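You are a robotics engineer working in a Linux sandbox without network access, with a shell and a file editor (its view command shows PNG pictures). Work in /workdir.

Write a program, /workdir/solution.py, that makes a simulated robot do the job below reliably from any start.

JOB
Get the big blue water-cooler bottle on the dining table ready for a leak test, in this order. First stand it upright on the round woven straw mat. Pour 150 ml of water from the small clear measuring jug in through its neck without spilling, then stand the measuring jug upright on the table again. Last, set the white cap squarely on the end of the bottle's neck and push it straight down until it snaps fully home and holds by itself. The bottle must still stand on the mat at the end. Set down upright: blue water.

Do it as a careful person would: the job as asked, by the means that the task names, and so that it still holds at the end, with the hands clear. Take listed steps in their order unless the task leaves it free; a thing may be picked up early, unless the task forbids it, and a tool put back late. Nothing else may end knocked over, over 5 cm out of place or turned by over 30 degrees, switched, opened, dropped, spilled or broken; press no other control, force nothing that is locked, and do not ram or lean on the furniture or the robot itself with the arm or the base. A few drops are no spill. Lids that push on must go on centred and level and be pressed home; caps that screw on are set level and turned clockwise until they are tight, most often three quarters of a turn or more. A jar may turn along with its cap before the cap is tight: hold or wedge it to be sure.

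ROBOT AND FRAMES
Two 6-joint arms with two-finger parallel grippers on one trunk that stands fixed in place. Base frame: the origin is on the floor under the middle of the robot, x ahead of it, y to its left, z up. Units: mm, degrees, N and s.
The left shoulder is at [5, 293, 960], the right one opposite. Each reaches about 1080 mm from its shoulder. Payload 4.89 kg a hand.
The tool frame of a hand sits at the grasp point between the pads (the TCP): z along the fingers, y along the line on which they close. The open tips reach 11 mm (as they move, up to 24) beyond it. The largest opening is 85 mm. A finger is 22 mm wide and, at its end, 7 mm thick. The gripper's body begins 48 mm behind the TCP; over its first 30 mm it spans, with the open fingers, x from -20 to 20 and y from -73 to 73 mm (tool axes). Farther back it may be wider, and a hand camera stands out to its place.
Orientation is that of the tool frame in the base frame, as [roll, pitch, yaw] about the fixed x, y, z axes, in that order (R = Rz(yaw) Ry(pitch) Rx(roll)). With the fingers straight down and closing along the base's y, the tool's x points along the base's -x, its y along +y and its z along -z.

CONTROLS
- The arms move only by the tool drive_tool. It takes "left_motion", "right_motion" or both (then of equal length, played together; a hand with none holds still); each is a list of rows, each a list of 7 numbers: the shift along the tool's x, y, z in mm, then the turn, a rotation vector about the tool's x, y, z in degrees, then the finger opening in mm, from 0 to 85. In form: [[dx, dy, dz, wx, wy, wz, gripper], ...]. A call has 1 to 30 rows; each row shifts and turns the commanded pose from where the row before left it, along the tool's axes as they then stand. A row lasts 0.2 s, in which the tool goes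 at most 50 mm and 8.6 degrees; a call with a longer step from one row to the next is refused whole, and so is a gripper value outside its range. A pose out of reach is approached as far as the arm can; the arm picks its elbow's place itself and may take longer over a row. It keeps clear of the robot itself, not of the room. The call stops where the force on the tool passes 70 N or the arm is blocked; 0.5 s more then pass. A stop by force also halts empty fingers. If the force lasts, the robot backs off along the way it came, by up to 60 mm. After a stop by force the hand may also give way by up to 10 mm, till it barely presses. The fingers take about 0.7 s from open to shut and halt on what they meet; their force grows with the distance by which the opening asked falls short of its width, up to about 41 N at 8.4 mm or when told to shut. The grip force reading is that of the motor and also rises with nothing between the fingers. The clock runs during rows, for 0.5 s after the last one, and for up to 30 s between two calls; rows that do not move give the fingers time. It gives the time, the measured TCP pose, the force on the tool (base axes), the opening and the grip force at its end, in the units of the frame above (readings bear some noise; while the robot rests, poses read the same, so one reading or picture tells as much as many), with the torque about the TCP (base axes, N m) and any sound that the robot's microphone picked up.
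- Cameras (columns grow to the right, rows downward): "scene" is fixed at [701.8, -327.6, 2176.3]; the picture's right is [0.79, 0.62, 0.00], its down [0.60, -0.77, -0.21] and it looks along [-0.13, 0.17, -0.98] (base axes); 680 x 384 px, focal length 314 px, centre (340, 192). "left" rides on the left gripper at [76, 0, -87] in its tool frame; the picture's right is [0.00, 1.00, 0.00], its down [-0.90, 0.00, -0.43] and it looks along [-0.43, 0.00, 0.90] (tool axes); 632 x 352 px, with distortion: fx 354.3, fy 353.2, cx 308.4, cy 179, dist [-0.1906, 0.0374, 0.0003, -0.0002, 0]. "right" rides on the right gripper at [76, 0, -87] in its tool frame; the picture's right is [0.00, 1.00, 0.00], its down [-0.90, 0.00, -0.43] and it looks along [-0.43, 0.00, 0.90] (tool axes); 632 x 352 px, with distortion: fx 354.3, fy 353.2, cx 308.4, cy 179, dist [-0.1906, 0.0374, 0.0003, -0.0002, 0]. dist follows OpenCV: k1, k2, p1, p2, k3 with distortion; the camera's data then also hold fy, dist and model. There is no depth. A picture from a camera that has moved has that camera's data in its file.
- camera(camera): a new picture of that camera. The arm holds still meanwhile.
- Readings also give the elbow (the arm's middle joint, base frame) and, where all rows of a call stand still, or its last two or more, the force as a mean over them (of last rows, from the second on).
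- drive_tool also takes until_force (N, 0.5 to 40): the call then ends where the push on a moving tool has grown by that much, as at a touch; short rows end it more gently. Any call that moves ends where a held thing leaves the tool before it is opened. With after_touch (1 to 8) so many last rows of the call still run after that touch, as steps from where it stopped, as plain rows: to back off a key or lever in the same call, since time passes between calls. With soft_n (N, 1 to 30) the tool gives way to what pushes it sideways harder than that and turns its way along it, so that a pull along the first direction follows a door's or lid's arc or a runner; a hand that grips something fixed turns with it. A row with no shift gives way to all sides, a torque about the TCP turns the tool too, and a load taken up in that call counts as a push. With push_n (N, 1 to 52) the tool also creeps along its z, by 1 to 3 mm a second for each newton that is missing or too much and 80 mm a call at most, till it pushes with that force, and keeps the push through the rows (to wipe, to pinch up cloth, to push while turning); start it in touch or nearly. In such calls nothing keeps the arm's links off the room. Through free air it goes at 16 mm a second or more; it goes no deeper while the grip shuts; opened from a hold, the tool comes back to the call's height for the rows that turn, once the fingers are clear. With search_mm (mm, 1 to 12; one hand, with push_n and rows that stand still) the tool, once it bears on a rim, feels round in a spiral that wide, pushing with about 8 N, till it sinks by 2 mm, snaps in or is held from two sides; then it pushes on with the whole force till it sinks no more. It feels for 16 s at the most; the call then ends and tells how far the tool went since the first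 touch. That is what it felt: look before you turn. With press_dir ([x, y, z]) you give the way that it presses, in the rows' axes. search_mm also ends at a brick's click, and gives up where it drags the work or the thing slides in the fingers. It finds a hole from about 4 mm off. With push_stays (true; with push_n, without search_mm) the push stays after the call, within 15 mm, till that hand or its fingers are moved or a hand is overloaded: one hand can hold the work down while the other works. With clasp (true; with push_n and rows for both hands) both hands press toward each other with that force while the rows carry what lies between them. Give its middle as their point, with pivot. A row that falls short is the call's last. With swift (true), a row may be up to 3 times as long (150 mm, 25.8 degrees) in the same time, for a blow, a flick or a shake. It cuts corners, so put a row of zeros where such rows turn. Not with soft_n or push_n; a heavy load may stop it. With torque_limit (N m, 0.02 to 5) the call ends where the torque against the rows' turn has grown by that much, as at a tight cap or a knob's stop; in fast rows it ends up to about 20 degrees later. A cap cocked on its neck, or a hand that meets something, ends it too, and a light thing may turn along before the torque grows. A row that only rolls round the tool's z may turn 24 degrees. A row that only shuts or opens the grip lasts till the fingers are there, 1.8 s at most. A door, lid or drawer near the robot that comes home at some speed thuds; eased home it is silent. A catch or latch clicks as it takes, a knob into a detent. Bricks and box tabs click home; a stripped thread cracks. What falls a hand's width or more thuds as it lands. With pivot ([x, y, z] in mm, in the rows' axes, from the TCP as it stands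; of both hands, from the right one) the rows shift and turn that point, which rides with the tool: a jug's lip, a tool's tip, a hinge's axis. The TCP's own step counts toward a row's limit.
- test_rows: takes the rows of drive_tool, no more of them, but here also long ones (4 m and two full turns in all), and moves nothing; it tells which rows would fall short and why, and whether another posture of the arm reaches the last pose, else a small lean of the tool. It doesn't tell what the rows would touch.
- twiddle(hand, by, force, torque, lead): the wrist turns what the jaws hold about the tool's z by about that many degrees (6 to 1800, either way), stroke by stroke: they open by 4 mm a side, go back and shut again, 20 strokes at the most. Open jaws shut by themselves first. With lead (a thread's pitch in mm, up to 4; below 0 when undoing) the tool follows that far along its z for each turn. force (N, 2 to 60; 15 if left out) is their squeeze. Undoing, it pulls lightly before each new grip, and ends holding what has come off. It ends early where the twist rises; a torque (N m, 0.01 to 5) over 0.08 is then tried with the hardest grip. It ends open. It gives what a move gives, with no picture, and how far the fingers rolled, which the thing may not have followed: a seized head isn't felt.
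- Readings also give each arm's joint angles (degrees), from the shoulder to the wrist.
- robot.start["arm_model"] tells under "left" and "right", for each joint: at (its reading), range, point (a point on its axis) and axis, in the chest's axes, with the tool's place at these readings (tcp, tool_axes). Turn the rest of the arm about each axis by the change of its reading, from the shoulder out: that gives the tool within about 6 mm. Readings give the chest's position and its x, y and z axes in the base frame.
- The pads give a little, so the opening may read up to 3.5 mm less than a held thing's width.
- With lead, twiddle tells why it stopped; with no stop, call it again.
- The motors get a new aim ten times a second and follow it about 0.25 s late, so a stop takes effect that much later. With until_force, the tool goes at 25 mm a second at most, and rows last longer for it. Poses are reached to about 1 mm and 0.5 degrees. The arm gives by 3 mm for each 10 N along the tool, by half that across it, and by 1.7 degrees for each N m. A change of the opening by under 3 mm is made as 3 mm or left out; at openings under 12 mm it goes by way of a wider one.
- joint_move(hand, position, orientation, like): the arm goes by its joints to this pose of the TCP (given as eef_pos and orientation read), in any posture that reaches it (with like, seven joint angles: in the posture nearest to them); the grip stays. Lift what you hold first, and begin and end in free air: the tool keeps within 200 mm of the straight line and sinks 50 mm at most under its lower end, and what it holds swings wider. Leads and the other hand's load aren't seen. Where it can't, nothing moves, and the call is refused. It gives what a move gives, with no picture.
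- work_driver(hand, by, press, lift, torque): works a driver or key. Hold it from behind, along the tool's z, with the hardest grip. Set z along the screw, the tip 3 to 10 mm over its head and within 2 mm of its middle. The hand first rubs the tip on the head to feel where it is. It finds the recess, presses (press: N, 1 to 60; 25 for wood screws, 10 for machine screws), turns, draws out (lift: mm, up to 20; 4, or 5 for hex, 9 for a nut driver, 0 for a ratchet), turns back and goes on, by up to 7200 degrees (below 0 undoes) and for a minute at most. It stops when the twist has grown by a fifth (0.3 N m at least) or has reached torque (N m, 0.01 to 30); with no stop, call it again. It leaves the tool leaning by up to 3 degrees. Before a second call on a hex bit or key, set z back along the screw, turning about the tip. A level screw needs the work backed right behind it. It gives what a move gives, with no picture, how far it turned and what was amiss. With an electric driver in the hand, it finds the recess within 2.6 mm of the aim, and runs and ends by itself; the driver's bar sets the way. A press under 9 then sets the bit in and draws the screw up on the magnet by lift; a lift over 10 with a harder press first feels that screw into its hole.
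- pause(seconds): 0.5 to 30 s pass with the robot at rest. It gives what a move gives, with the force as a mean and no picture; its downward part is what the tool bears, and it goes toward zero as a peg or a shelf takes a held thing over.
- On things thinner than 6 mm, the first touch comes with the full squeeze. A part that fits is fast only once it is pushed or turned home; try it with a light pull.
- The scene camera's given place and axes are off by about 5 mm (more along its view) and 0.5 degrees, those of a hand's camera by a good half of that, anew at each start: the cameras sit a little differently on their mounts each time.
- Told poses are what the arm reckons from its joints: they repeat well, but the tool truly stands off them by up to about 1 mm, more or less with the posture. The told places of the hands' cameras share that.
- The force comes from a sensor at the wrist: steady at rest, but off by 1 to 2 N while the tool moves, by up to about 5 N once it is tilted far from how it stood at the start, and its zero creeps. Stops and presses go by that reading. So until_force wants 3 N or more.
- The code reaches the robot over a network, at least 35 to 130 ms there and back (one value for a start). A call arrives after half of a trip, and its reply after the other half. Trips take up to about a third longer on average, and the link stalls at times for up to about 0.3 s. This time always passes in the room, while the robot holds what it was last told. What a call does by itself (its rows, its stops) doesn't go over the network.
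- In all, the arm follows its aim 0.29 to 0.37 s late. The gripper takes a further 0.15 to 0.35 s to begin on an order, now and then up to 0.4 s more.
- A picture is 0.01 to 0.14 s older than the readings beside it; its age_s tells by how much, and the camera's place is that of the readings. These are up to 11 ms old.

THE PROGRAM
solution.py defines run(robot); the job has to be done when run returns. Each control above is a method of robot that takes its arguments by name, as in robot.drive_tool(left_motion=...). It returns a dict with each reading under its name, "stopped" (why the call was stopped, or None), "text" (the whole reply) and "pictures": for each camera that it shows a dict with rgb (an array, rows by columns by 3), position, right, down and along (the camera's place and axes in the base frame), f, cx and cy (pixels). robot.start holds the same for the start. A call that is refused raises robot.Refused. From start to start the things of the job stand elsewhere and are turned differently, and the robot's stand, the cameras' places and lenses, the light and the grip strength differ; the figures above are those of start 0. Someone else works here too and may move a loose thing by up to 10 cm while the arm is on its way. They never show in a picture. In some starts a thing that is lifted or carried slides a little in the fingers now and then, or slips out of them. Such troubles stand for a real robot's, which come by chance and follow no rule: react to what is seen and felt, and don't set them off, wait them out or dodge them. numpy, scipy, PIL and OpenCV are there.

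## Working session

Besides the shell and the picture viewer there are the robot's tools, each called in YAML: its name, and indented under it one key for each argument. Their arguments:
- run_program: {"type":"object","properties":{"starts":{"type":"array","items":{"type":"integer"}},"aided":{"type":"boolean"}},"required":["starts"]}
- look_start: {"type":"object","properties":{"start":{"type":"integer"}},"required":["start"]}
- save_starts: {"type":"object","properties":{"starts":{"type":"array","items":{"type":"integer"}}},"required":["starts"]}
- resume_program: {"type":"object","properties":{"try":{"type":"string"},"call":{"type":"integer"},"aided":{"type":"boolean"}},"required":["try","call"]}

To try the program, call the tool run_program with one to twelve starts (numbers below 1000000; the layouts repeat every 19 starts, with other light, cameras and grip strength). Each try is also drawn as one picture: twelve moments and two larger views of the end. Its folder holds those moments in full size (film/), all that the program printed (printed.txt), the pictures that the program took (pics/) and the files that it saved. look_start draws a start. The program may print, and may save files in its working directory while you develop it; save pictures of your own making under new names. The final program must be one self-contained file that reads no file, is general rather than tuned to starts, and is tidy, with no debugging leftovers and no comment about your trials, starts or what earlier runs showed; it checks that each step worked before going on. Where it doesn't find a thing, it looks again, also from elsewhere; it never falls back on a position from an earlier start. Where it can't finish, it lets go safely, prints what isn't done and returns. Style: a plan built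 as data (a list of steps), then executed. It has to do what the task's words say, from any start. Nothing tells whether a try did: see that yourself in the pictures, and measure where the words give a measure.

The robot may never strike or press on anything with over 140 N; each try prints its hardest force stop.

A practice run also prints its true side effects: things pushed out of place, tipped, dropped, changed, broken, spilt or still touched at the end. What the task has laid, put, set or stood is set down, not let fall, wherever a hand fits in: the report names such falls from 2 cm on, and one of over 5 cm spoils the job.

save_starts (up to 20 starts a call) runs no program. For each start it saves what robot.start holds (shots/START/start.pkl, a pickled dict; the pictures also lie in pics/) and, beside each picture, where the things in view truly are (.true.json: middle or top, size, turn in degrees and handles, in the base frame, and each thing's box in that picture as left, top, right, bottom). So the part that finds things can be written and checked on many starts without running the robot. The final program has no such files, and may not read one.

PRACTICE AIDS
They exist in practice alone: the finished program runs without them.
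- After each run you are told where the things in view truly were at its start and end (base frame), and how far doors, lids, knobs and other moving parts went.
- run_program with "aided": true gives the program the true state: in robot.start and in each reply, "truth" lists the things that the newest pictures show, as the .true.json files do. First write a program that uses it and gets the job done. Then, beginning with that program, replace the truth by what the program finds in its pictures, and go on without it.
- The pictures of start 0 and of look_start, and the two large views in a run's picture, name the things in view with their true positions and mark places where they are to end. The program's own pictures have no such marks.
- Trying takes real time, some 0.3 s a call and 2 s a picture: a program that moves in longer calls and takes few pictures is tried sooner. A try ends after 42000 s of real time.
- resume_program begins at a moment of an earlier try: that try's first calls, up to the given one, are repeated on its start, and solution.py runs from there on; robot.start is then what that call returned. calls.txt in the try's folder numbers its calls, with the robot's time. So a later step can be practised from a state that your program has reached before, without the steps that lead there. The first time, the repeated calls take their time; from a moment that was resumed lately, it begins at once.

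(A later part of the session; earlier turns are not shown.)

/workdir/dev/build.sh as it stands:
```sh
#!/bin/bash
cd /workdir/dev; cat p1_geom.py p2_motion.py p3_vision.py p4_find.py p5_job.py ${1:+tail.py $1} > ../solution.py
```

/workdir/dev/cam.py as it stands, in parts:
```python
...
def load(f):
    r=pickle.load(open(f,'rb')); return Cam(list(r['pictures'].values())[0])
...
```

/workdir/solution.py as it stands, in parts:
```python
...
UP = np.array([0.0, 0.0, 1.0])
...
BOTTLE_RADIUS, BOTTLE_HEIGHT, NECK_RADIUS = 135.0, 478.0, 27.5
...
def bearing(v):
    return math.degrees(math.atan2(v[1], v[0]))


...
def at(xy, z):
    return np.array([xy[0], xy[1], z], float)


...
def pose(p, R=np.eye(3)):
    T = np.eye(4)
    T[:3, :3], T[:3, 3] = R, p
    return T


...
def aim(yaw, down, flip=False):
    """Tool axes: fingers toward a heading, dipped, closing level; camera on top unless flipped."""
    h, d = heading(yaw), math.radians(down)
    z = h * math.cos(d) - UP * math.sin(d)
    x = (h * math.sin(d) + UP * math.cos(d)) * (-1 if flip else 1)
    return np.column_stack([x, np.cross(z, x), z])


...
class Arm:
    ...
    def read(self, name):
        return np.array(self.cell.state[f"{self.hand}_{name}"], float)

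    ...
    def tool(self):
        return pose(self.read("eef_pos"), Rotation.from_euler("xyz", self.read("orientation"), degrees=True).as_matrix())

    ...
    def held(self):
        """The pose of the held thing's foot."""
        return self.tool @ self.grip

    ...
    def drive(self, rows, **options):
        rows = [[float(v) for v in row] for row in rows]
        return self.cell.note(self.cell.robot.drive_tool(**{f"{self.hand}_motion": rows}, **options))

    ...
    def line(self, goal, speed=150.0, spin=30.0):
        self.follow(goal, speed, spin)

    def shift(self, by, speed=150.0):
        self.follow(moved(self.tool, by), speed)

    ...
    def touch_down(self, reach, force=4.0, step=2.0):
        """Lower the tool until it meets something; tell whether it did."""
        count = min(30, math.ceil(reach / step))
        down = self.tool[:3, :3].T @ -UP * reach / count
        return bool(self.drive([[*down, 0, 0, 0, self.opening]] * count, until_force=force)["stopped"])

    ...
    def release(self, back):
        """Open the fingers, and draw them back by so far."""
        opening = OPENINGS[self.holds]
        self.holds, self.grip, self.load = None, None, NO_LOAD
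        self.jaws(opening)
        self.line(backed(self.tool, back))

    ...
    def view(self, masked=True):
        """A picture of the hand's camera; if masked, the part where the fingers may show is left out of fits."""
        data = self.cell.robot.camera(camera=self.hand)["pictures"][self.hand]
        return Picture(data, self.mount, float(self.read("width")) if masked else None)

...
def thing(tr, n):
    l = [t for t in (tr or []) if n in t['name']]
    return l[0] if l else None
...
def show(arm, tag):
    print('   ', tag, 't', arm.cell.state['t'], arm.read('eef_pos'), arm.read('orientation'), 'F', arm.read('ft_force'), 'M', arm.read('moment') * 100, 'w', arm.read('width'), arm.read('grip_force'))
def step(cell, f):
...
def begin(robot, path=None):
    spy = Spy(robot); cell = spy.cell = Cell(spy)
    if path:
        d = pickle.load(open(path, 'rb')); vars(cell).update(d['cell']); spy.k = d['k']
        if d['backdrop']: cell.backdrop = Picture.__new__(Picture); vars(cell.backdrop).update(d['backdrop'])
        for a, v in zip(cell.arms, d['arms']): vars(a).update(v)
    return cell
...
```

```bash
cd /workdir; cat dev/p3_vision.py dev/p4_find.py
```

```text
# ---------------------------------------------------------------- pictures

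TINTS = {
    "blue": lambda r, g, b: np.log((b + 12) / (r + 12)),
    "straw": lambda r, g, b: (np.minimum(r, g) - b) / 100,
    "pale": lambda r, g, b: b / 100,
    "teal": lambda r, g, b: np.log((g + 12) / (r + 12)) * 2,
}


class Picture:
    """A picture with its camera's geometry; `opening` tells where a hand camera's fingers hide the view."""

    def __init__(self, data, mount=np.zeros(6), opening=None):
        self.rgb = np.asarray(data["rgb"], np.float32)
        u, _, v = np.linalg.svd([data["right"], data["down"], data["along"]])
        self.told = np.array(data["position"], float), u @ v
        self.focal = np.array([data["f"], data.get("fy", data["f"])], float)
        self.middle = np.array([data["cx"], data["cy"]], float)
        self.dist = np.array(data.get("dist", np.zeros(5)), float)
        self.opening = opening
        self.remount(mount)

    def remount(self, mount):
        """Correct the told camera pose by a shift and a turn along its own axes."""
        eye, axes = self.told
        self.eye = eye + mount[:3] @ axes
        self.axes = Rotation.from_rotvec(mount[3:], degrees=True).as_matrix() @ axes

    def project(self, points):
        """Pixels of points, and whether the picture can show them."""
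        q = (points - self.eye) @ self.axes.T
        depth = np.maximum(q[..., 2], 1.0)
        x, y = q[..., 0] / depth, q[..., 1] / depth
        k1, k2, p1, p2, k3 = self.dist
        r = x * x + y * y
        bulge = 1 + r * (k1 + r * (k2 + r * k3))
        uv = np.stack([x * bulge + 2 * p1 * x * y + p2 * (r + 2 * x * x),
                       y * bulge + 2 * p2 * x * y + p1 * (r + 2 * y * y)], -1) * self.focal + self.middle
        shown = (r < 2.5) & (uv > 3).all(-1) & (uv < np.array(self.rgb.shape[1::-1]) - 4).all(-1)
        if self.opening is not None:
            shown &= (y < 0.08) | (np.abs(x) < self.opening / 270 - 0.03) | (depth < 95)
        return uv, shown

    def layers(self, tint, blur):
        """The picture as one tint, or with no tint as its three colours."""
        colours = np.moveaxis(self.rgb, 2, 0)
        return [cv2.GaussianBlur(layer, (0, 0), blur) for layer in ([TINTS[tint](*colours)] if tint else colours)]

    def trace(self, outline):
        """Pixels of an outline, their outward normals and whether they are shown."""
        uv, shown = self.project(outline)
        along, out = uv[..., 1, :] - uv[..., 0, :], uv[..., 2, :] - uv[..., 0, :]
        normal = unit(along[..., ::-1] * [1, -1] + 1e-9)
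        return uv[..., 0, :], normal * np.sign((normal * out).sum(-1, keepdims=True)), shown[..., 0]


def sample(layer, uv):
    return ndimage.map_coordinates(layer, [uv[..., 1], uv[..., 0]], order=1, mode="nearest")


def outline_of(points, along, outward):
    """An outline: each point with a step along it and a step out of the thing."""
    return np.stack(np.broadcast_arrays(points, points + along, points + outward), -2)


def ring(centre, radius, count=72):
    """Outline of a level circle."""
    out = heading(np.arange(count) * 360 / count)
    return outline_of(np.asarray(centre)[..., None, :] + out * np.asarray(radius)[..., None], np.cross(UP, out), out)


def contour(foot, profile, eye, count=72):
    """Outline of an upright round body with a (radius, height) profile, as seen from above it."""
    out = heading(np.arange(count) * 360 / count)
    radius, height = np.asarray(profile, float).T
    foot = np.asarray(foot)[..., None, :]
    toward = ((eye - foot) * out).sum(-1, keepdims=True)
    k = np.argmax((radius - toward) / np.maximum(eye[2] - foot[..., 2:] - height, 1), -1)
    return outline_of(foot + out * radius[k, None] + UP * height[k, None], np.cross(UP, out), out)


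def flanks(foot, radius, heights, eye):
    """Outline of an upright tube as seen from its side; the radius may differ with the height."""
    foot = np.asarray(foot)[..., None, :]
    radius = np.tile(np.broadcast_to(radius, len(heights)), 2)[:, None]
    toward = (eye - foot) * [1, 1, 0]
    near = radius / np.linalg.norm(toward, axis=-1, keepdims=True)
    sides = np.repeat([[-1.0], [1.0]], len(heights), 0)
    out = unit(toward) * near + sides * np.cross(UP, unit(toward)) * np.sqrt(1 - np.minimum(near, 0.99) ** 2)
    return outline_of(foot + out * radius + UP * np.tile(heights, 2)[:, None], UP, out)


def support(picture, outlines, tint, enough, width=2.0):
    """For each outline, from -1 to 1: how much of it has more of a tint just inside than just outside."""
    layer, = picture.layers(tint, width * 0.6)
    uv, normal, shown = picture.trace(outlines)
    step = sample(layer, uv - normal * width) - sample(layer, uv + normal * width)
    return (np.clip(step / enough, -1, 1) * shown).sum(-1) / np.maximum(shown.sum(-1), shown.shape[-1] * 0.45)


def alignment(picture, outlines, blur=1.0):
    """For each outline, from -1 to 1: how much of it runs along an edge of any colour."""
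    slopes = np.array([np.gradient(layer) for layer in picture.layers(None, 0.9)])
    down, right = slopes[:, 0], slopes[:, 1]
    cos, sin, power = (cv2.GaussianBlur(layer.sum(0), (0, 0), blur)
                       for layer in (right ** 2 - down ** 2, 2 * right * down, right ** 2 + down ** 2))
    power += 3 * np.median(power)
    uv, normal, shown = picture.trace(outlines)
    nx, ny = normal[..., 0], normal[..., 1]
    along = sample(cos / power, uv) * (nx * nx - ny * ny) + sample(sin / power, uv) * 2 * nx * ny
    return (along * shown).sum(-1) / np.maximum(shown.sum(-1), shown.shape[-1] * 0.45)


def edges(picture, outline, layers, reach):
    """Where a tint falls (or the colour changes) most steeply across an outline: pixels, normals and weights."""
    uv, normal, shown = picture.trace(outline)
    offsets = np.arange(-reach - 1, reach + 1.1, 0.25)
    across = np.array([sample(layer, uv[:, None] + normal[:, None] * offsets[:, None]) for layer in layers])
    fall = across[..., :-8] - across[..., 8:]
    fall = fall[0] if len(layers) == 1 else np.linalg.norm(fall, axis=0)
    offsets = offsets[4:-4]
    best = np.argmax(fall * (1 - 0.3 * (offsets / reach) ** 2), 1)
    steep = fall[np.arange(len(fall)), best]
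    weight = np.maximum(fall - 0.6 * steep[:, None], 0) * (np.abs(offsets - offsets[best, None]) <= 1.5) + 1e-12
    steep = np.maximum(steep, 0) * shown * (np.abs(offsets[best]) < reach)
    trust = np.sqrt(np.minimum(steep / (np.percentile(steep, 70) + 1e-9), 1))
    return uv + normal * (weight @ offsets / weight.sum(1))[:, None], normal, trust


def fit(views, guess, spread, reaches=(5, 3, 2), blur=0.9):
    """Fit parameters to edges. A view is (picture, tint, function from parameters to an outline).

    Returns the parameters and the share of the shown outline that lies on an edge.
    """
    guess = params = np.array(guess, float)
    tinted = [picture.layers(tint, blur) for picture, tint, _ in views]
    for reach in reaches:
        found = [edges(picture, shape(params), layers, reach) for (picture, _, shape), layers in zip(views, tinted)]
        uv, normal, weight = map(np.concatenate, zip(*found))

        def misses(p):
            model = np.concatenate([picture.project(shape(p)[:, 0])[0] for picture, _, shape in views])
            return ((model - uv) * normal).sum(1)

        params = optimize.least_squares(lambda p: np.append(misses(p) * weight, (p - guess) / spread), params,
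                                        loss="cauchy", f_scale=max(0.5, reach / 4), xtol=1e-6).x
    shown = sum(picture.trace(shape(params))[2].sum() for picture, _, shape in views)
    return params, ((np.abs(misses(params)) < 1.0) & (weight > 0.4)).sum() / max(shown, 0.3 * len(uv))


def spots(centre, reach, step, height):
    """A level grid of places."""
    x, y = np.meshgrid(*[np.arange(c - r, c + r + 1, step) for c, r in zip(centre, np.broadcast_to(reach, 2))])
    return np.stack([x.ravel(), y.ravel(), np.full(x.size, height)], 1)


# ---------------------------------------------------------------- finding the things

def jug_contour(foot, eye, count):
    return contour(foot, [(BASE_RADIUS, 0), (RIM_RADIUS, JUG_HEIGHT)], eye, count)


# For each thing: its outline from (foot, eye, number of points), its tint, a clear step of that tint,
# and the least score that counts as seen.
LOOKS = {
    "bottle": (lambda foot, eye, count: contour(foot, BOTTLE_PROFILE, eye, count), "blue", 0.25, 0.55),
    "mat": (lambda foot, eye, count: ring(foot + UP * MAT_HEIGHT, MAT_RADIUS, count), "straw", 0.2, 0.35),
    "cap": (lambda foot, eye, count: ring(foot + UP * CAP_HEIGHT, CAP_RADIUS, count), "pale", 0.8, 0.7),
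    "jug": (jug_contour, "blue", 0.3, 0.45),
}


def swollen(outline, by):
    """An outline moved outward by so many mm."""
    return outline + (outline[..., 2:, :] - outline[..., :1, :]) * by


def find(picture, name, near, reach, floor=TABLE, posts=()):
    """The foot of a thing that stands within reach of a place, and neither in nor behind a post; or None."""
    shape, tint, enough, least = LOOKS[name]
    step = 2 * math.sqrt(np.prod(np.broadcast_to(reach, 2)) / 10000)
    places = spots(near, reach, step, floor)
    sight = places + (picture.eye - places) * np.linspace(0, 0.3, 7)[:, None, None]
    places = places[room_around(sight, 10.0, posts, -np.inf).min(0) > 0]
    scale = picture.focal[0] / np.linalg.norm(picture.eye - shape(at(near, floor), picture.eye, 8)[:, 0], axis=1).min()
    width = max(2.0, 0.7 * step * scale)
    outlines = shape(places, picture.eye, 32)
    score = (support(picture, outlines, tint, enough, width) + alignment(picture, outlines, width * 0.6)) / 2
    if score.max() < least:
        return None
    view = picture, None if name == "mat" else tint, lambda p: swollen(shape(at(p, floor), picture.eye, 96), p[2])
    found, share = fit([view], [*places[score.argmax(), :2], 0], np.array([30, 30, 1]), (width + 2, 3, 2))
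    return at(found, floor) if share > 0.4 else None


def bore(height):
    """The jug's inner radius at a height above its foot."""
    return BORE_RADIUS + BORE_TAPER * height


def water_outline(middle, count=120):
    return ring(middle, bore(middle[..., 2:] - TABLE)[..., 0, None], count)


def find_water(picture, near, reach):
    """The middle of the water's surface in the standing jug, or None."""
    step = max(1.5, reach / 40)
    places = np.concatenate([spots(near, reach, step, TABLE + level) for level in (12, 26, 40, 54, 68, 82)])
    score = support(picture, water_outline(places, 24), "teal", 0.25, 4.0)
    if score.max() < 0.5:
        return None
    middle, share = fit([(picture, "teal", water_outline)], places[score.argmax()], 30, (8, 4, 2))
    return middle if share > 0.75 else None


def handle_outline(foot, yaws):
    """Both sides of the handle's upper and lower bar."""
    out = heading(np.asarray(yaws, float))[..., None, :]
    side = np.cross(UP, out) * np.repeat([[-1.0], [1.0]], 16, 0)
    radii = np.tile(np.r_[np.linspace(49, 78, 11), np.linspace(50, 72, 5)], 2)[:, None]
    heights = np.tile([BAR_HEIGHT] * 11 + [30.0] * 5, 2)[:, None]
    return outline_of(foot + out * radii + side * BAR_RADIUS + UP * heights, out, side)


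def find_handle(picture, foot):
    """The heading of the jug's handle, or None."""
    yaws = np.arange(0, 360, 0.5)
    score = alignment(picture, handle_outline(foot, yaws), 1.2)
    yaw = yaws[score.argmax()]
    rival = score[np.abs(wrap(yaws - yaw)) > 14].max()
    return yaw if score.max() > max(0.2, 1.4 * rival) else None


def neck_outline(foot, eye):
    """The neck's two sides, as seen from near its height."""
    return flanks(foot, NECK_RADIUS + 0.5, np.linspace(BOTTLE_HEIGHT - 38, BOTTLE_HEIGHT - 6, 16), eye)


def find_neck(pictures, near, reach=14.0):
    """The foot of the bottle whose neck these near-level pictures show, or None."""
    places = spots(near, reach, 1.0, near[2])
    score = np.mean([support(p, neck_outline(places, p.eye), "blue", 0.25) for p in pictures], 0)
    best = np.argmax(score - np.linalg.norm(places - near, axis=1) / (20 * reach))
    xy, share = fit([(p, "blue", lambda xy, p=p: neck_outline(at(xy, near[2]), p.eye)) for p in pictures],
                    places[best, :2], 3.0, (3, 2))
    return at(xy, near[2]) if score[best] > 0.6 and share > 0.6 else None


def neck_offset(picture, foot):
    """By how much the neck shows to the right of its place, above it and thicker (mm), or None."""
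    rim = ring(foot + UP * BOTTLE_HEIGHT, NECK_RADIUS, 48)
    far = (rim[:, 0] - foot) @ unit((foot - picture.eye) * [1, 1, 0]) > 10
    outline = np.concatenate([neck_outline(foot, picture.eye), rim[far]])
    shifts = np.array(list(itertools.product(range(-14, 15), repeat=2)), float)
    across = np.array([picture.axes[0], UP])
    score = support(picture, outline + (shifts @ across)[:, None, None], "blue", 0.25)
    offset, share = fit([(picture, "blue", lambda p: swollen(outline, p[2]) + p[:2] @ across)],
                        [*shifts[score.argmax()], 0], np.array([5, 5, 2]), (4, 3, 2))
    return offset if share > 0.7 else None


def true_mount(pictures, caps):
    """The camera's offset on its mount that makes its views of the cap agree, and what misfit is left."""
    rims = []
    for picture, cap in zip(pictures, caps):
        top, _ = fit([(picture, "pale", lambda p: ring(p, CAP_RADIUS, 96))], cap + UP * CAP_HEIGHT, 20)
        rims.append(ring(top, CAP_RADIUS, 24)[:, 0] - picture.eye)
    seen = [rim @ picture.axes.T for rim, picture in zip(rims, pictures)]

    def misses(p):
        result = [p[:3] / 12, p[3:6] / 1.2, [(p[8] - CAP_RADIUS) / 0.6]]
        for picture, rays in zip(pictures, seen):
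            picture.remount(p[:6])
            rays = rays @ picture.axes
            rim = picture.eye + rays * (TABLE + CAP_HEIGHT - picture.eye[2]) / rays[:, 2:]
            result.append(np.linalg.norm(rim[:, :2] - p[6:8], axis=1) - p[8])
        return np.concatenate(result)

    result = optimize.least_squares(misses, [0, 0, 0, 0, 0, 0, *caps[-1][:2], CAP_RADIUS])
    return result.x, np.abs(result.fun[7:]).max()


def find_slip(picture, frame, outline, reach):
    """How a held thing has slid and swung in the x-z plane of `frame`, as a motion in the room; or None.

    `outline` is where it is expected, `reach` the most that it may have slid along x and z and swung.
    """
    local = apply(np.linalg.inv(frame), outline)

    def posed(slips):
        flat = np.reshape(slips, (-1, 3))
        swing = Rotation.from_rotvec(flat[:, 2:] * [0, 1, 0], degrees=True).as_matrix()
        points = np.einsum("sij,nkj->snki", swing, local) + (flat[:, [0, 0, 1]] * [1, 0, 1])[:, None, None]
        return apply(frame, points).reshape(*np.shape(slips)[:-1], *local.shape)

    slips = np.array(list(itertools.product(*[np.linspace(-r, r, 15) for r in reach])))
    score = alignment(picture, posed(slips), 2.0)
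    best = np.argmax(score - 0.03 * np.linalg.norm(slips / reach, axis=1))
    slip, share = fit([(picture, None, posed)], slips[best], 5.0, (4, 3, 2))
    if score[best] < 0.25 or share < 0.45:
        return None
    return frame @ pose([slip[0], 0, slip[1]], turn([0, 1, 0], slip[2])) @ np.linalg.inv(frame)


def bare_wood(picture, places, radius):
    """Which of these places have nothing but bare table top around them."""
    red, green, blue = picture.layers(None, 1.0)
    wood = np.float32(red > 1.33 * green) * (red > 1.5 * blue)
    around = ring(places, np.array([0.5, 1.0])[:, None, None] * radius, 16)[..., 0, :]
    uv, shown = picture.project(around)
    return (sample(wood, uv) * shown).mean((0, 2)) > 0.97
```

```bash
cd /workdir; cat dev/tail.py dev/e10.py dev/e6.py; cat dev/fk.sh; cat dev/mpk.py; cat dev/dv.py; ls runs/012_start3; tail -30 runs/012_start3/printed.txt
```

```text
# ================================================================ development only
import pickle, time
np.set_printoptions(precision=1, suppress=True, linewidth=200)
def thing(tr, n):
    l = [t for t in (tr or []) if n in t['name']]
    return l[0] if l else None
class Spy:
    def __init__(s, robot):
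        s.r = robot; s.start = robot.start; s.n = 0; s.tag = ''; s.state = dict(robot.start); s.t0 = time.time(); s.truth = None; s.cell = None; s.k = 0
    def __getattr__(s, name):
        f = getattr(s.r, name)
        if not callable(f) or name == 'Refused': return f
        def g(**k):
            r = f(**k); s.k += 1
            if name == 'camera':
                s.n += 1; s.truth = r.get('truth')
                c = s.cell
                pickle.dump(dict(pictures=r['pictures'], truth=r.get('truth'), state={k: v for k, v in s.state.items() if k not in ('pictures', 'arm_model')},
                                 cell=dict(place=dict(c.place), handle=c.handle, pour_yaw=c.pour_yaw, mount=[a.mount.copy() for a in c.arms], grip=[a.grip for a in c.arms], tool=[a.tool for a in c.arms])),
                            open(f'v{s.n:02d}_{k["camera"]}_{s.tag}.pkl', 'wb'))
            else:
                s.state.update(r)
                extra = [l for l in r['text'].split('\n') if not l.startswith(('t:', 'left_', 'right_', 'chest', 'left joints', 'right joints'))]
                if extra: print('      ', r.get('t'), [e[:260] for e in extra])
            return r
        return g
def show(arm, tag):
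    print('   ', tag, 't', arm.cell.state['t'], arm.read('eef_pos'), arm.read('orientation'), 'F', arm.read('ft_force'), 'M', arm.read('moment') * 100, 'w', arm.read('width'), arm.read('grip_force'))
def step(cell, f):
    spy = cell.robot; spy.tag = f.__name__; g0 = cell.left.grip
    f(cell)
    err = {}
    for k, n in (('bottle', 'gallon'), ('mat', 'mat'), ('cap', ' cap'), ('jug', 'measuring')):
        t = thing(spy.truth, n)
        if t and k in cell.place:
            c = np.array(t['centre'], float) - (21 * heading(t['yaw']) if k == 'jug' else 0)
            if k not in (cell.left.holds, cell.right.holds): err[k] = (cell.place[k] - c)[:2].round(1).tolist()
    save(cell, f.__name__)
    print(f.__name__, 'call', spy.k, 't', cell.state['t'], 'wall', round(time.time() - spy.t0), err, flush=True)
    if g0 is not None and cell.left.grip is not None and g0 is not cell.left.grip:
        d = cell.left.grip @ np.linalg.inv(g0); print('    slip', d[:3, 3], Rotation.from_matrix(d[:3, :3]).as_rotvec(degrees=True))
def save(cell, tag):
    d = {k: v for k, v in vars(cell).items() if k not in ('robot', 'state', 'arms', 'left', 'right', 'backdrop')}
    pickle.dump(dict(cell=d, backdrop=cell.backdrop and vars(cell.backdrop), k=cell.robot.k,
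                     arms=[{k: getattr(a, k) for k in ('opening', 'mount', 'holds', 'grip', 'load')} for a in cell.arms]), open(f'st_{cell.robot.k:03d}_{tag}.pkl', 'wb'))
def begin(robot, path=None):
    spy = Spy(robot); cell = spy.cell = Cell(spy)
    if path:
        d = pickle.load(open(path, 'rb')); vars(cell).update(d['cell']); spy.k = d['k']
        if d['backdrop']: cell.backdrop = Picture.__new__(Picture); vars(cell.backdrop).update(d['backdrop'])
        for a, v in zip(cell.arms, d['arms']): vars(a).update(v)
    return cell
def report(cell, f):
    if f is true_camera: print('    mount', cell.left.mount * [1, 1, 1, 10, 10, 10])
    if f is watch_neck: print('    mount', cell.right.mount * [1, 1, 1, 10, 10, 10])
    if f is gauge_water: print('    volume', round(cell.volume, 1), 'top view', round(volume_under(cell.water[2] - TABLE), 1))
    if f is take_jug: show(cell.left, 'jug'); print('    pre', cell.water is not None and round(volume_under(cell.water[2] - TABLE), 1)); cell.left.view(); print('   ', thing(cell.robot.truth, 'measuring'))
    if f is take_cap: show(cell.left, 'cap')
    if f is bring_jug: show(cell.left, 'ready'); print('    tilt', np.degrees(np.arccos(cell.left.held[2, 2])).round(1), ready_tilt(cell).round(1), thing(cell.robot.truth, 'measuring'))
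def run(robot):
    cell = begin(robot)
    for f in (find_things, true_camera, make_room, place_bottle, gauge_neck, watch_neck, gauge_water, take_jug, bring_jug, return_jug, take_cap, bring_cap):
        step(cell, f); report(cell, f)
def cap_test(cell):
    L = cell.left; top = cell.place['bottle'] + UP * BOTTLE_HEIGHT
    def foot(): return (L.tool @ L.grip)[:3, 3] - top
    yaw = bearing((L.tool @ L.grip)[:3, 0])
    L.line(cap_poses(cell, top + UP * 8, [yaw])[0], 60); show(L, f'hover {foot()}'); cell.right.view()
    for i in range(3):
        L.touch_down(40 + foot()[2] - 6, 4, 1.5); show(L, f'touch {foot()}')
        if L.lift_force() > 3: break
    cell.right.view(); L.view()
    down = (L.tool[:3, :3].T @ -UP).tolist()
    for n in (12, 25, 45):
        L.drive([[0, 0, 0, 0, 0, 0, 0]] * 8, push_n=n, press_dir=down); show(L, f'push {n} {foot()}'); cell.right.view(); print(thing(cell.robot.truth, ' cap'))
    L.release(80); show(L, 'open'); L.line(backed(L.tool, 70)); cell.right.view(); print(cell.robot.truth); L.view()
def run(robot):
    cell = begin(robot)
    for f in (find_things, true_camera, make_room, place_bottle, gauge_neck, watch_neck, take_jug, bring_jug, return_jug, take_cap, bring_cap, cap_test):
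        step(cell, f)
        if f is true_camera: print('    mount', cell.left.mount * [1, 1, 1, 10, 10, 10])
        if f is take_jug: print('    volume', cell.volume)
        if f is bring_jug: print('    jug', (cell.left.tool @ cell.left.grip @ [-23.5, 0, 62.5, 1])[:3], thing(cell.robot.truth, 'measuring'))
#!/bin/bash
cd /workdir; S=${1:-"find_things true_camera make_room place_bottle gauge_neck watch_neck gauge_water take_jug bring_jug pour return_jug take_cap bring_cap"}
for r in "range(0,10)" "range(10,19)"; do OMP_NUM_THREADS=1 python3 dev/fake.py "$r" "$S" > "/tmp/g_$r.txt" 2>&1 & done; wait; cat /tmp/g_range*.txt | grep -v -e tilts -e '^ [0-9. ]*\]$' 
import sys,pickle
import numpy as np, cv2
from PIL import Image
out=sys.argv[1]; cols=int(sys.argv[2]); box=eval(sys.argv[3]); S=float(sys.argv[4]); fs=sys.argv[5:]
ims=[]
for f in fs:
    a=list(pickle.load(open(f,'rb'))['pictures'].values())[0]['rgb']
    if box: a=a[box[1]:box[3],box[0]:box[2]]
    a=cv2.resize(a,None,fx=S,fy=S,interpolation=cv2.INTER_CUBIC)
    cv2.putText(a,f[5:-4].replace('start',''),(4,14),0,0.45,(0,255,0),1); ims.append(Image.fromarray(a))
w=max(i.width for i in ims); h=max(i.height for i in ims)
W=Image.new('RGB',(w*cols,h*((len(ims)+cols-1)//cols)))
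for k,i in enumerate(ims): W.paste(i,(w*(k%cols),h*(k//cols)))
W.save(out)
import sys, pickle, glob, json, time
TABLE=755.0
exec(open('/workdir/dev/p1_geom.py').read()); exec(open('/workdir/dev/p3_vision.py').read()); exec(open('/workdir/dev/p4_find.py').read())
np.set_printoptions(precision=2, suppress=True, linewidth=170)
def thing(tr,n):
    l=[t for t in (tr or []) if n in t['name']]; return l[0] if l else None
def loadp(f, opening=85, mount=np.zeros(6)):
    r=pickle.load(open(f,'rb')); k,p=list(r['pictures'].items())[0]
    P=Picture(p, mount, None if k=='scene' else opening); P.truth=r.get('truth'); P.state=r.get('state'); return P
def shot(n,cam='scene'):
    r=pickle.load(open(f'/workdir/shots/{n}/start.pkl','rb')); P=Picture(r['pictures'][cam], opening=None if cam=='scene' else 85)
    P.truth=json.load(open(f'/workdir/shots/{n}/pics/000_{cam}.true.json'))['things']; return P
def draw(P, outlines, S=2, box=None, txt=''):
    a=cv2.resize(P.rgb.astype(np.uint8),None,fx=S,fy=S,interpolation=cv2.INTER_CUBIC)
    cols=[(0,255,0),(255,255,0),(0,255,255),(255,0,255),(255,0,0)]
    for i,o in enumerate(outlines):
        uv,n,sh=P.trace(o)
        for p in uv[sh]: cv2.circle(a,tuple(int(round(v)) for v in (p+.5)*S-.5),1,cols[i%5],-1)
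    if box: a=a[int(box[1]*S):int(box[3]*S),int(box[0]*S):int(box[2]*S)].copy()
    cv2.putText(a,txt,(4,14),0,0.5,(0,255,0),1); return a
def sheet(ims,cols,out='/tmp/m.png'):
    h=max(i.shape[0] for i in ims); w=max(i.shape[1] for i in ims); W=np.zeros((h*((len(ims)+cols-1)//cols),w*cols,3),np.uint8)
    for k,i in enumerate(ims): W[h*(k//cols):h*(k//cols)+i.shape[0],w*(k%cols):w*(k%cols)+i.shape[1]]=i
    cv2.imwrite(out,W[...,::-1])
calls.txt
film
film.png
pics
printed.txt
solution.py
st_001_find_things.pkl
st_008_true_camera.pkl
st_024_make_room.pkl
st_037_place_bottle.pkl
st_043_gauge_neck.pkl
st_045_watch_neck.pkl
st_050_gauge_water.pkl
st_055_take_jug.pkl
st_060_bring_jug.pkl
st_066_return_jug.pkl
st_071_take_cap.pkl
st_074_bring_cap.pkl
v01_scene_find_things.pkl
v02_left_true_camera.pkl
v03_left_true_camera.pkl
v04_left_true_camera.pkl
v05_left_make_room.pkl
v06_left_make_room.pkl
v07_scene_make_room.pkl
v08_left_make_room.pkl
v09_left_place_bottle.pkl
v10_right_place_bottle.pkl
v11_left_place_bottle.pkl
v12_left_gauge_neck.pkl
v13_left_gauge_neck.pkl
v14_right_watch_neck.pkl
v15_left_gauge_water.pkl
v16_left_gauge_water.pkl
v17_left_take_jug.pkl
v18_left_take_jug.pkl
v19_right_bring_jug.pkl
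v20_right_bring_jug.pkl
v21_left_take_cap.pkl
v22_left_bring_cap.pkl
v23_right_bring_cap.pkl
find_things call 1 t 0.0 wall 3 {'bottle': [-3.7, -2.4], 'mat': [-4.5, -3.6], 'jug': [-6.1, -1.8]}
true_camera call 8 t 20.7 wall 32 {'bottle': [-3.7, -2.4], 'mat': [-4.5, -3.6], 'cap': [1.1, -1.9], 'jug': [-6.1, -1.8]}
    mount [0.1 1.6 4.1 1.2 0.6 0.8]
       55.4 ["stopped in row 12 (left hand): the force on the tool changed by as much as was asked; the commanded pose now lies on the row's line, as far along as the tool got"]
make_room call 24 t 59.1 wall 96 {'bottle': [-3.7, -2.4], 'mat': [4.5, -3.5], 'cap': [-28.9, 238.1], 'jug': [1.4, -1.1]}
       89.0 ["stopped in row 12 (right hand): the force on the tool changed by as much as was asked; the commanded pose now lies on the row's line, as far along as the tool got"]
place_bottle call 37 t 92.9 wall 151 {'bottle': [1.5, -2.4], 'mat': [4.6, -3.4], 'jug': [1.4, -1.1]}
gauge_neck call 43 t 110.2 wall 173 {'bottle': [2.2, -2.0], 'mat': [4.6, -3.4], 'jug': [1.4, -1.1]}
watch_neck call 45 t 116.0 wall 180 {'bottle': [2.2, -2.0], 'mat': [4.6, -3.4], 'jug': [1.4, -1.1]}
    mount [-8.2  2.6 -0.7  0.   0.   0. ]
gauge_water call 50 t 129.4 wall 198 {'bottle': [2.2, -2.0], 'mat': [4.6, -3.4], 'cap': [1.1, -1.9], 'jug': [1.5, -1.1]}
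    volume 247.2 top view 248.8
take_jug call 55 t 143.4 wall 219 {'bottle': [2.2, -2.0], 'mat': [4.6, -3.4], 'cap': [1.1, -1.9]}
    jug t 143.4 [561.1 486.5 992.5] [-179.6   -0.2 -157.8] F [-0.2 -0.3 -5. ] M [-11. -12.   0.] w 3.3 33.4
    pre False
    {'name': 'measuring jug', 'centre': [537.0, 505.0, 946.0], 'size': [133.0, 86.0, 125.0], 'yaw': -121.0, 'tilt': 3, 'foot_top_z': [880.0, 1012.0], 'handles': [[507.0, 455.0, 958.0]]}
bring_jug call 60 t 152.9 wall 273 {'bottle': [2.2, -2.0], 'mat': [4.6, -3.4]}
    slip [-0.  -2.   4.5] [ 2.4 -0.   0. ]
    ready t 152.9 [ 711.1  205.  1336.9] [-130.    -0.2 -108.7] F [-3.7  1.5 -5.5] M [ -9. -33.   0.] w 2.7 33.5
    tilt 53.1 50.6 {'name': 'measuring jug', 'centre': [728.0, 184.0, 1283.0], 'size': [133.0, 86.0, 125.0], 'yaw': -83.0, 'tilt': 52, 'foot_top_z': [1187.0, 1379.0], 'handles': [[727.0, 134.0, 1315.0]]}
       166.2 ["stopped in row 12 (left hand): the force on the tool changed by as much as was asked; the commanded pose now lies on the row's line, as far along as the tool got"]
return_jug call 66 t 169.7 wall 371 {'bottle': [2.2, -2.0], 'mat': [4.6, -3.4], 'jug': [-180.1, 319.7]}
take_cap call 71 t 180.3 wall 392 {'bottle': [2.2, -2.0], 'mat': [4.6, -3.4], 'jug': [3.9, -4.5]}
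    cap t 180.3 [821.7 438.  870. ] [-179.9  -45.3  -75.1] F [-3.   1.6  1. ] M [-15. -37.  20.] w 56.7 5.2
bring_cap call 74 t 185.1 wall 403 {'bottle': [2.2, -2.0], 'mat': [4.6, -3.4], 'jug': [3.9, -4.5]}
```

```bash
cd /workdir; python3 dev/mpk.py /tmp/m.png 2 None 1.2 runs/012_start3/v22* runs/012_start3/v23* runs/012_start7/v*left_bring_cap* runs/012_start7/v*right_bring_cap* runs/012_start18/v*left_bring_cap* runs/012_start18/v*right_bring_cap*; python3 - <<'E'
import pickle,glob
for f in sorted(glob.glob('/workdir/runs/012_start*/v*right_bring_cap*')):
    d=pickle.load(open(f,'rb')); print(f, d['truth'], d['cell']['place'])
E
```

```text
/workdir/runs/012_start18/v23_right_bring_cap.pkl [{'name': 'five-gallon water jug', 'centre': [600.0, 282.0, 998.0], 'size': [270.0, 257.0, 478.0], 'yaw': 9.0, 'tilt': 0, 'foot_top_z': [759.0, 1237.0]}, {'name': 'woven place mat', 'centre': [596.0, 287.0, 757.0], 'size': [280.0, 280.0, 4.0], 'yaw': 13.0, 'tilt': 0, 'foot_top_z': [755.0, 759.0]}, {'name': 'measuring jug', 'centre': [569.0, 528.0, 818.0], 'size': [133.0, 86.0, 125.0], 'yaw': -36.0, 'tilt': 0, 'foot_top_z': [755.0, 880.0], 'handles': [[616.0, 493.0, 827.0]]}, {'name': 'dining table', 'top': [700.0, 50.0, 755.0], 'size': [1240.0, 380.0], 'yaw': 90.0}, {'name': 'water jug cap', 'centre': [600.0, 278.0, 1291.0], 'size': [62.0, 62.0, 32.0], 'yaw': 78.0, 'tilt': 2, 'foot_top_z': [1273.0, 1308.0]}] {'bottle': array([601.02747414, 280.2900907 , 759.        ]), 'mat': array([598.44249312, 281.66545694, 755.        ]), 'cap': array([870.18950345, 319.03611106, 755.        ]), 'jug': array([550.21965054, 538.98146684, 755.        ])}
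/workdir/runs/012_start3/v23_right_bring_cap.pkl [{'name': 'five-gallon water jug', 'centre': [640.0, 230.0, 998.0], 'size': [270.0, 257.0, 478.0], 'yaw': -104.0, 'tilt': 0, 'foot_top_z': [759.0, 1237.0]}, {'name': 'woven place mat', 'centre': [641.0, 235.0, 757.0], 'size': [280.0, 280.0, 4.0], 'yaw': 76.0, 'tilt': 0, 'foot_top_z': [755.0, 759.0]}, {'name': 'measuring jug', 'centre': [557.0, 515.0, 818.0], 'size': [133.0, 86.0, 125.0], 'yaw': -42.0, 'tilt': 0, 'foot_top_z': [755.0, 880.0], 'handles': [[601.0, 476.0, 827.0]]}, {'name': 'dining table', 'top': [650.0, 50.0, 755.0], 'size': [1240.0, 380.0], 'yaw': 90.0}, {'name': 'water jug cap', 'centre': [642.0, 231.0, 1293.0], 'size': [62.0, 62.0, 32.0], 'yaw': 88.0, 'tilt': 1, 'foot_top_z': [1276.0, 1310.0]}] {'bottle': array([642.19915567, 228.02687065, 759.        ]), 'mat': array([645.58526439, 231.60405446, 755.        ]), 'cap': array([821.19361465, 437.86944716, 755.        ]), 'jug': array([545.31082684, 524.56155549, 755.        ])}
/workdir/runs/012_start7/v21_right_bring_cap.pkl [{'name': 'five-gallon water jug', 'centre': [553.0, 31.0, 998.0], 'size': [270.0, 257.0, 478.0], 'yaw': -92.0, 'tilt': 0, 'foot_top_z': [759.0, 1237.0]}, {'name': 'woven place mat', 'centre': [552.0, 26.0, 757.0], 'size': [280.0, 280.0, 4.0], 'yaw': 155.0, 'tilt': 0, 'foot_top_z': [755.0, 759.0]}, {'name': 'measuring jug', 'centre': [527.0, 396.0, 818.0], 'size': [133.0, 86.0, 125.0], 'yaw': -54.0, 'tilt': 0, 'foot_top_z': [755.0, 880.0], 'handles': [[561.0, 348.0, 827.0]]}, {'name': 'dining table', 'top': [650.0, 50.0, 755.0], 'size': [1240.0, 380.0], 'yaw': 90.0}, {'name': 'water jug cap', 'centre': [555.0, 32.0, 1293.0], 'size': [62.0, 62.0, 32.0], 'yaw': 75.0, 'tilt': 0, 'foot_top_z': [1277.0, 1309.0]}] {'bottle': array([555.03858052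,  31.91779204, 759.        ]), 'mat': array([552.66190853,  25.73333014, 755.        ]), 'cap': array([852.06227013, 200.9904903 , 755.        ]), 'jug': array([513.85498393, 412.12036374, 755.        ])}
```

View /tmp/m.png

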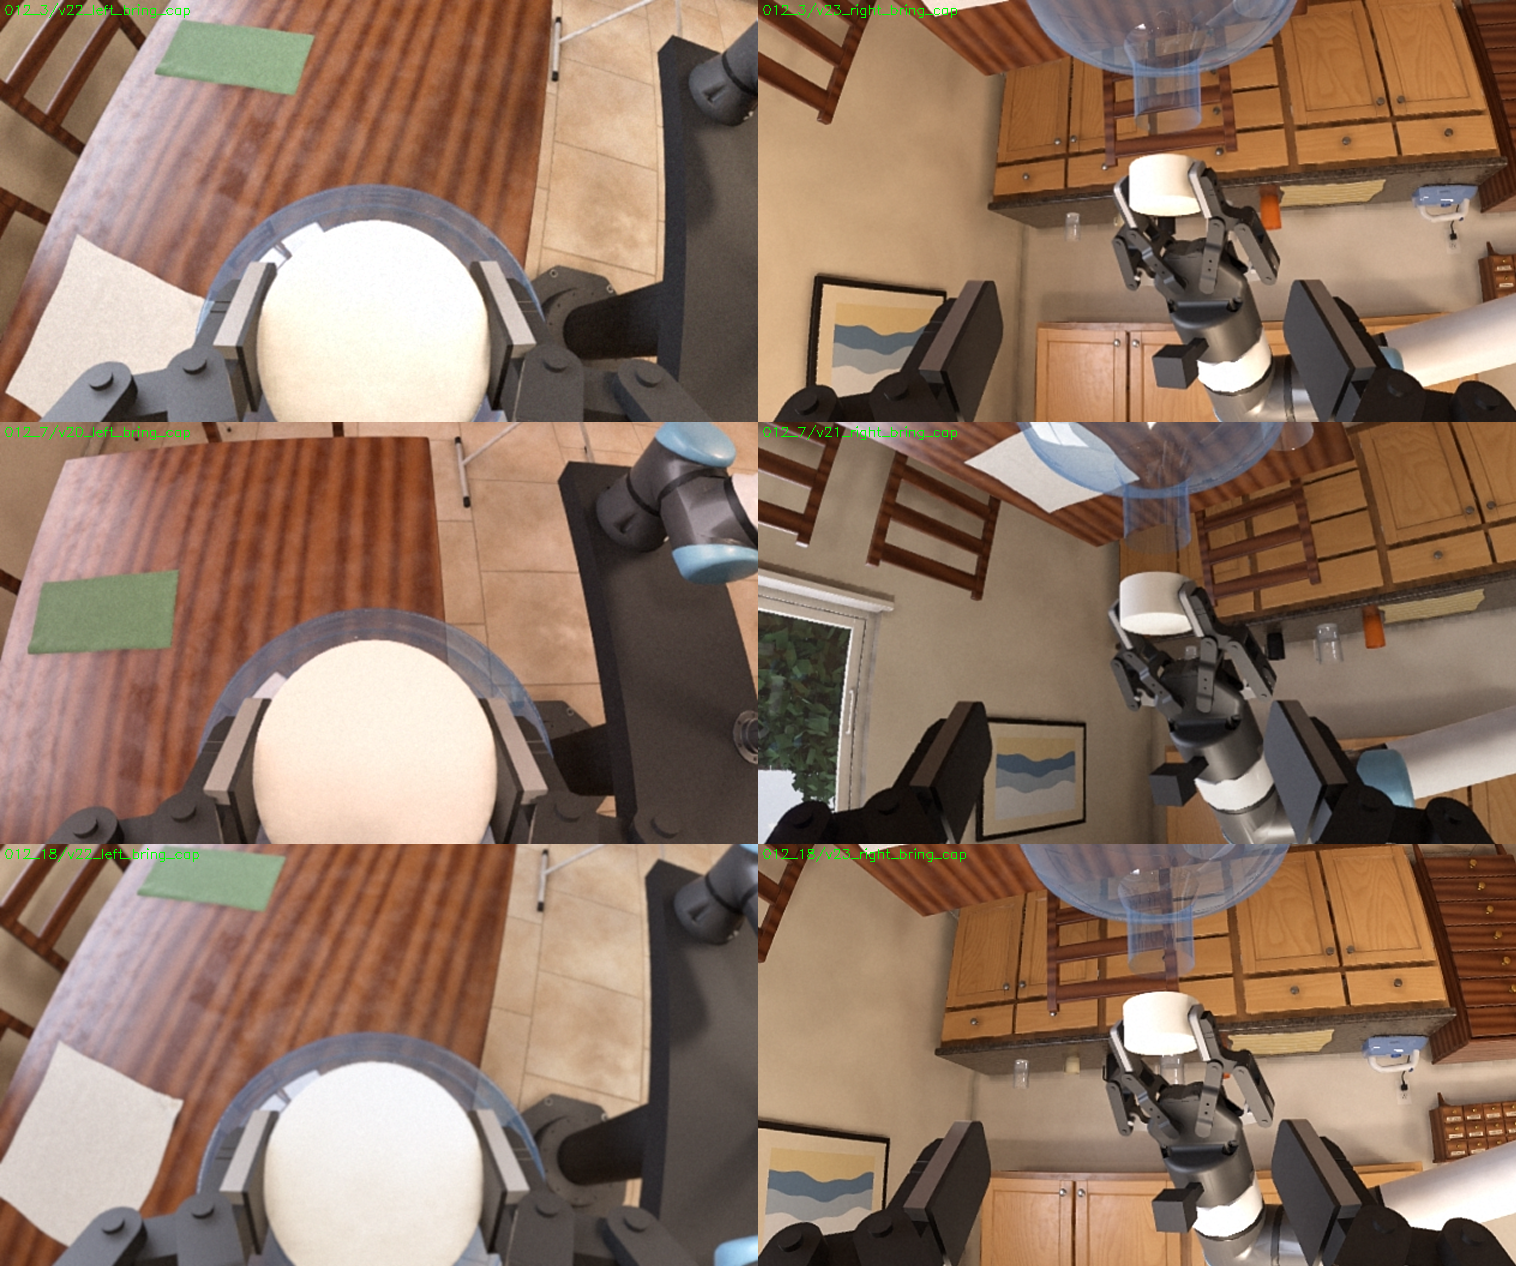

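```bash
cd /workdir; cat > dev/e11.py <<'E'
ST = '/workdir/runs/012_start7/st_062_bring_cap.pkl'
def capinfo(cell):
    cell.right.view(); print('      ', thing(cell.robot.truth, ' cap'), thing(cell.robot.truth, 'gallon')['centre'])
def cap_test(cell):
    L = cell.left; top = cell.place['bottle'] + UP * BOTTLE_HEIGHT
    def foot(): return L.held[:3, 3] - top
    L.shift(-UP * (foot()[2] - 6), 60); show(L, f'hover {foot()}'); capinfo(cell)
    for i in range(2):
        hit = L.touch_down(40 + foot()[2] - 6, 3, 1.5); show(L, f'touch {hit} {foot()}'); capinfo(cell); L.view(False)
        if hit: break
    L.release(70); show(L, 'open'); capinfo(cell)
    cap = at(cell.place['bottle'], thing(cell.robot.truth, ' cap')['foot_top_z'][1])
    yaw = bearing(L.tool[:3, 2])
    L.opening = 22
    L.line(pose(cap + UP * 60, aim(yaw, 90))); show(L, 'over')
    L.shift(-UP * 28, 60)
    L.touch_down(30, 4, 1.5); show(L, 'touch'); capinfo(cell)
    for n in (10, 20, 30, 40, 50):
        L.drive([[0, 0, 0, 0, 0, 0, L.opening]] * 8, push_n=n); show(L, f'push {n}'); capinfo(cell)
    L.shift(UP * 50); capinfo(cell)
def run(robot):
    cell = begin(robot, ST)
    step(cell, cap_test)
E
dev/build.sh e11.py; python3 -c "import ast;ast.parse(open('solution.py').read())"; sed -n 55,66p runs/012_start7/calls.txt
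```

```text
55 139.2 s drive_tool
56 139.3 s camera
57 143.0 s drive_tool
58 145.2 s drive_tool
59 147.7 s drive_tool
60 152.1 s drive_tool
61 152.2 s camera
62 152.3 s camera
```

resume_program:
  try: "012_start7"
  call: 62
  aided: true

```text
start 7: the program crashed; ended at 181 s after 23 calls; force stops 0; side effects: water jug/cap is still touched; picture: runs/013_start7/film.png
truly, at the start (base frame, mm): five-gallon water jug middle [736.0, -382.0, 994.0], turned -92.0 degrees; woven place mat middle [552.0, 26.0, 757.0], turned 155.0 degrees; measuring jug middle [499.0, 394.0, 818.0], turned -127.0 degrees; dining table top [650.0, 50.0, 755.0], turned 90.0 degrees
truly, at the end (base frame, mm): five-gallon water jug middle [553.0, 32.0, 998.0], turned -92.0 degrees; woven place mat middle [552.0, 26.0, 757.0], turned 155.0 degrees; measuring jug middle [527.0, 396.0, 818.0], turned -54.0 degrees; dining table top [650.0, 50.0, 755.0], turned 90.0 degrees; water jug cap middle [553.0, 32.0, 1224.0], turned 78.0 degrees
09.0, 1241.0]} [553.0, 31.0, 998.0]
    push 10 t 170.1 [ 554.9   32.  1264.5] [-179.6   -0.2  -90.4] F [ 1.  -0.3 10.7] M [-3. -3.  3.] w 22.4 0.8
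       {'name': 'water jug cap', 'centre': [553.0, 32.0, 1225.0], 'size': [62.0, 62.0, 32.0], 'yaw': 78.0, 'tilt': 0, 'foot_top_z': [1209.0, 1241.0]} [553.0, 31.0, 998.0]
       172.4 ['heard: snap']
    push 20 t 172.4 [ 554.5   32.  1263.4] [-179.4   -0.4  -90.4] F [ 0.2 -2.6 20.5] M [ -6. -10.   4.] w 23.2 2.4
       {'name': 'water jug cap', 'centre': [553.0, 32.0, 1224.0], 'size': [62.0, 62.0, 32.0], 'yaw': 78.0, 'tilt': 0, 'foot_top_z': [1208.0, 1240.0]} [553.0, 32.0, 998.0]
    push 30 t 174.7 [ 554.4   31.9 1263.3] [-179.2   -0.4  -90.4] F [-0.3 -0.1 31.1] M [5. 3. 3.] w 23.6 4.4
       {'name': 'water jug cap', 'centre': [553.0, 31.0, 1224.0], 'size': [62.0, 62.0, 32.0], 'yaw': 78.0, 'tilt': 0, 'foot_top_z': [1208.0, 1240.0]} [553.0, 31.0, 998.0]
    push 40 t 177.6 [ 554.1   32.  1262.8] [-178.8   -0.5  -90.4] F [ 0.6 -2.6 41. ] M [ 3. -3.  4.] w 24.4 8.5
       {'name': 'water jug cap', 'centre': [553.0, 32.0, 1224.0], 'size': [62.0, 62.0, 32.0], 'yaw': 78.0, 'tilt': 0, 'foot_top_z': [1208.0, 1240.0]} [553.0, 32.0, 998.0]
    push 50 t 179.9 [ 553.7   32.  1262.6] [-178.5   -0.5  -90.4] F [ 0.2 -3.1 50.5] M [  8. -19.   3.] w 25.6 10.4
       {'name': 'water jug cap', 'centre': [553.0, 32.0, 1224.0], 'size': [62.0, 62.0, 32.0], 'yaw': 78.0, 'tilt': 0, 'foot_top_z': [1208.0, 1240.0]} [553.0, 32.0, 998.0]
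       180.9 ['stopped in row 2 (left hand): the held thing left the tool; the commanded pose is now the measured one']
Traceback (most recent call last):
  File "solution.py", line 1319, in run
    step(cell, cap_test)
    ~~~~^^^^^^^^^^^^^^^^
  File "solution.py", line 1275, in step
    f(cell)
    ~^^^^^^
  File "solution.py", line 1316, in cap_test
    L.shift(UP * 50); capinfo(cell)
    ~~~~~~~^^^^^^^^^
  File "solution.py", line 309, in shift
    self.follow(moved(self.tool, by), speed)
    ~~~~~~~~~~~^^^^^^^^^^^^^^^^^^^^^^^^^^^^^
  File "solution.py", line 301, in follow
    raise Trouble(f"the {self.hand} arm was stopped: {stopped}")
<run_path>.Trouble: the left arm was stopped: stopped in row 2 (left hand): the held thing left the tool; the commanded pose is now the measured one
```

```bash
cd /workdir; head -30 runs/013_start7/printed.txt; python3 dev/mpk.py /tmp/m.png 4 "(230,40,430,240)" 2 runs/013_start7/v*right*
```

```text
    hover [0.6 1.  6. ] t 154.5 [ 555.7   32.9 1267.1] [-180.   -45.3  -90.3] F [-0.3 -1.3  1.5] M [25. -1.  1.] w 57.2 6.3
       {'name': 'water jug cap', 'centre': [555.0, 31.0, 1259.0], 'size': [62.0, 62.0, 32.0], 'yaw': 75.0, 'tilt': 0, 'foot_top_z': [1242.0, 1275.0]} [553.0, 31.0, 998.0]
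       156.4 ["stopped in row 6 (left hand): the force on the tool changed by as much as was asked; the commanded pose now lies on the row's line, as far along as the tool got"]
    touch True [0.1 0.7 0. ] t 156.4 [ 555.3   32.6 1261.1] [179.9 -45.3 -90.2] F [-0.4 -1.2  1.7] M [23. -3.  2.] w 61.6 20.8
       {'name': 'water jug cap', 'centre': [555.0, 32.0, 1253.0], 'size': [62.0, 62.0, 32.0], 'yaw': 75.0, 'tilt': 0, 'foot_top_z': [1237.0, 1269.0]} [553.0, 31.0, 998.0]
    open t 160.0 [ 555.3   82.8 1310.6] [179.9 -45.3 -90.2] F [-0.3 -1.5  0.4] M [15. -1. -2.] w 80.8 0.0
       {'name': 'water jug cap', 'centre': [553.0, 31.0, 1225.0], 'size': [62.0, 62.0, 32.0], 'yaw': 78.0, 'tilt': 0, 'foot_top_z': [1209.0, 1241.0]} [553.0, 31.0, 998.0]
    over t 163.3 [ 555.2   31.7 1300.6] [-179.8   -0.1  -90.4] F [-0.3  0.2 -0.3] M [-4. -4.  3.] w 22.0 0.0
       167.8 ["stopped in row 9 (left hand): the force on the tool changed by as much as was asked; the commanded pose now lies on the row's line, as far along as the tool got"]
    touch t 167.8 [ 555.2   31.9 1265. ] [-179.8   -0.1  -90.4] F [-0.2  0.   1.1] M [-2. -4.  3.] w 22.0 0.1
       {'name': 'water jug cap', 'centre': [553.0, 31.0, 1225.0], 'size': [62.0, 62.0, 32.0], 'yaw': 78.0, 'tilt': 0, 'foot_top_z': [1209.0, 1241.0]} [553.0, 31.0, 998.0]
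    push 10 t 170.1 [ 554.9   32.  1264.5] [-179.6   -0.2  -90.4] F [ 1.  -0.3 10.7] M [-3. -3.  3.] w 22.4 0.8
       {'name': 'water jug cap', 'centre': [553.0, 32.0, 1225.0], 'size': [62.0, 62.0, 32.0], 'yaw': 78.0, 'tilt': 0, 'foot_top_z': [1209.0, 1241.0]} [553.0, 31.0, 998.0]
       172.4 ['heard: snap']
    push 20 t 172.4 [ 554.5   32.  1263.4] [-179.4   -0.4  -90.4] F [ 0.2 -2.6 20.5] M [ -6. -10.   4.] w 23.2 2.4
       {'name': 'water jug cap', 'centre': [553.0, 32.0, 1224.0], 'size': [62.0, 62.0, 32.0], 'yaw': 78.0, 'tilt': 0, 'foot_top_z': [1208.0, 1240.0]} [553.0, 32.0, 998.0]
    push 30 t 174.7 [ 554.4   31.9 1263.3] [-179.2   -0.4  -90.4] F [-0.3 -0.1 31.1] M [5. 3. 3.] w 23.6 4.4
       {'name': 'water jug cap', 'centre': [553.0, 31.0, 1224.0], 'size': [62.0, 62.0, 32.0], 'yaw': 78.0, 'tilt': 0, 'foot_top_z': [1208.0, 1240.0]} [553.0, 31.0, 998.0]
    push 40 t 177.6 [ 554.1   32.  1262.8] [-178.8   -0.5  -90.4] F [ 0.6 -2.6 41. ] M [ 3. -3.  4.] w 24.4 8.5
       {'name': 'water jug cap', 'centre': [553.0, 32.0, 1224.0], 'size': [62.0, 62.0, 32.0], 'yaw': 78.0, 'tilt': 0, 'foot_top_z': [1208.0, 1240.0]} [553.0, 32.0, 998.0]
    push 50 t 179.9 [ 553.7   32.  1262.6] [-178.5   -0.5  -90.4] F [ 0.2 -3.1 50.5] M [  8. -19.   3.] w 25.6 10.4
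       {'name': 'water jug cap', 'centre': [553.0, 32.0, 1224.0], 'size': [62.0, 62.0, 32.0], 'yaw': 78.0, 'tilt': 0, 'foot_top_z': [1208.0, 1240.0]} [553.0, 32.0, 998.0]
       180.9 ['stopped in row 2 (left hand): the held thing left the tool; the commanded pose is now the measured one']
Traceback (most recent call last):
  File "solution.py", line 1319, in run
    step(cell, cap_test)
```

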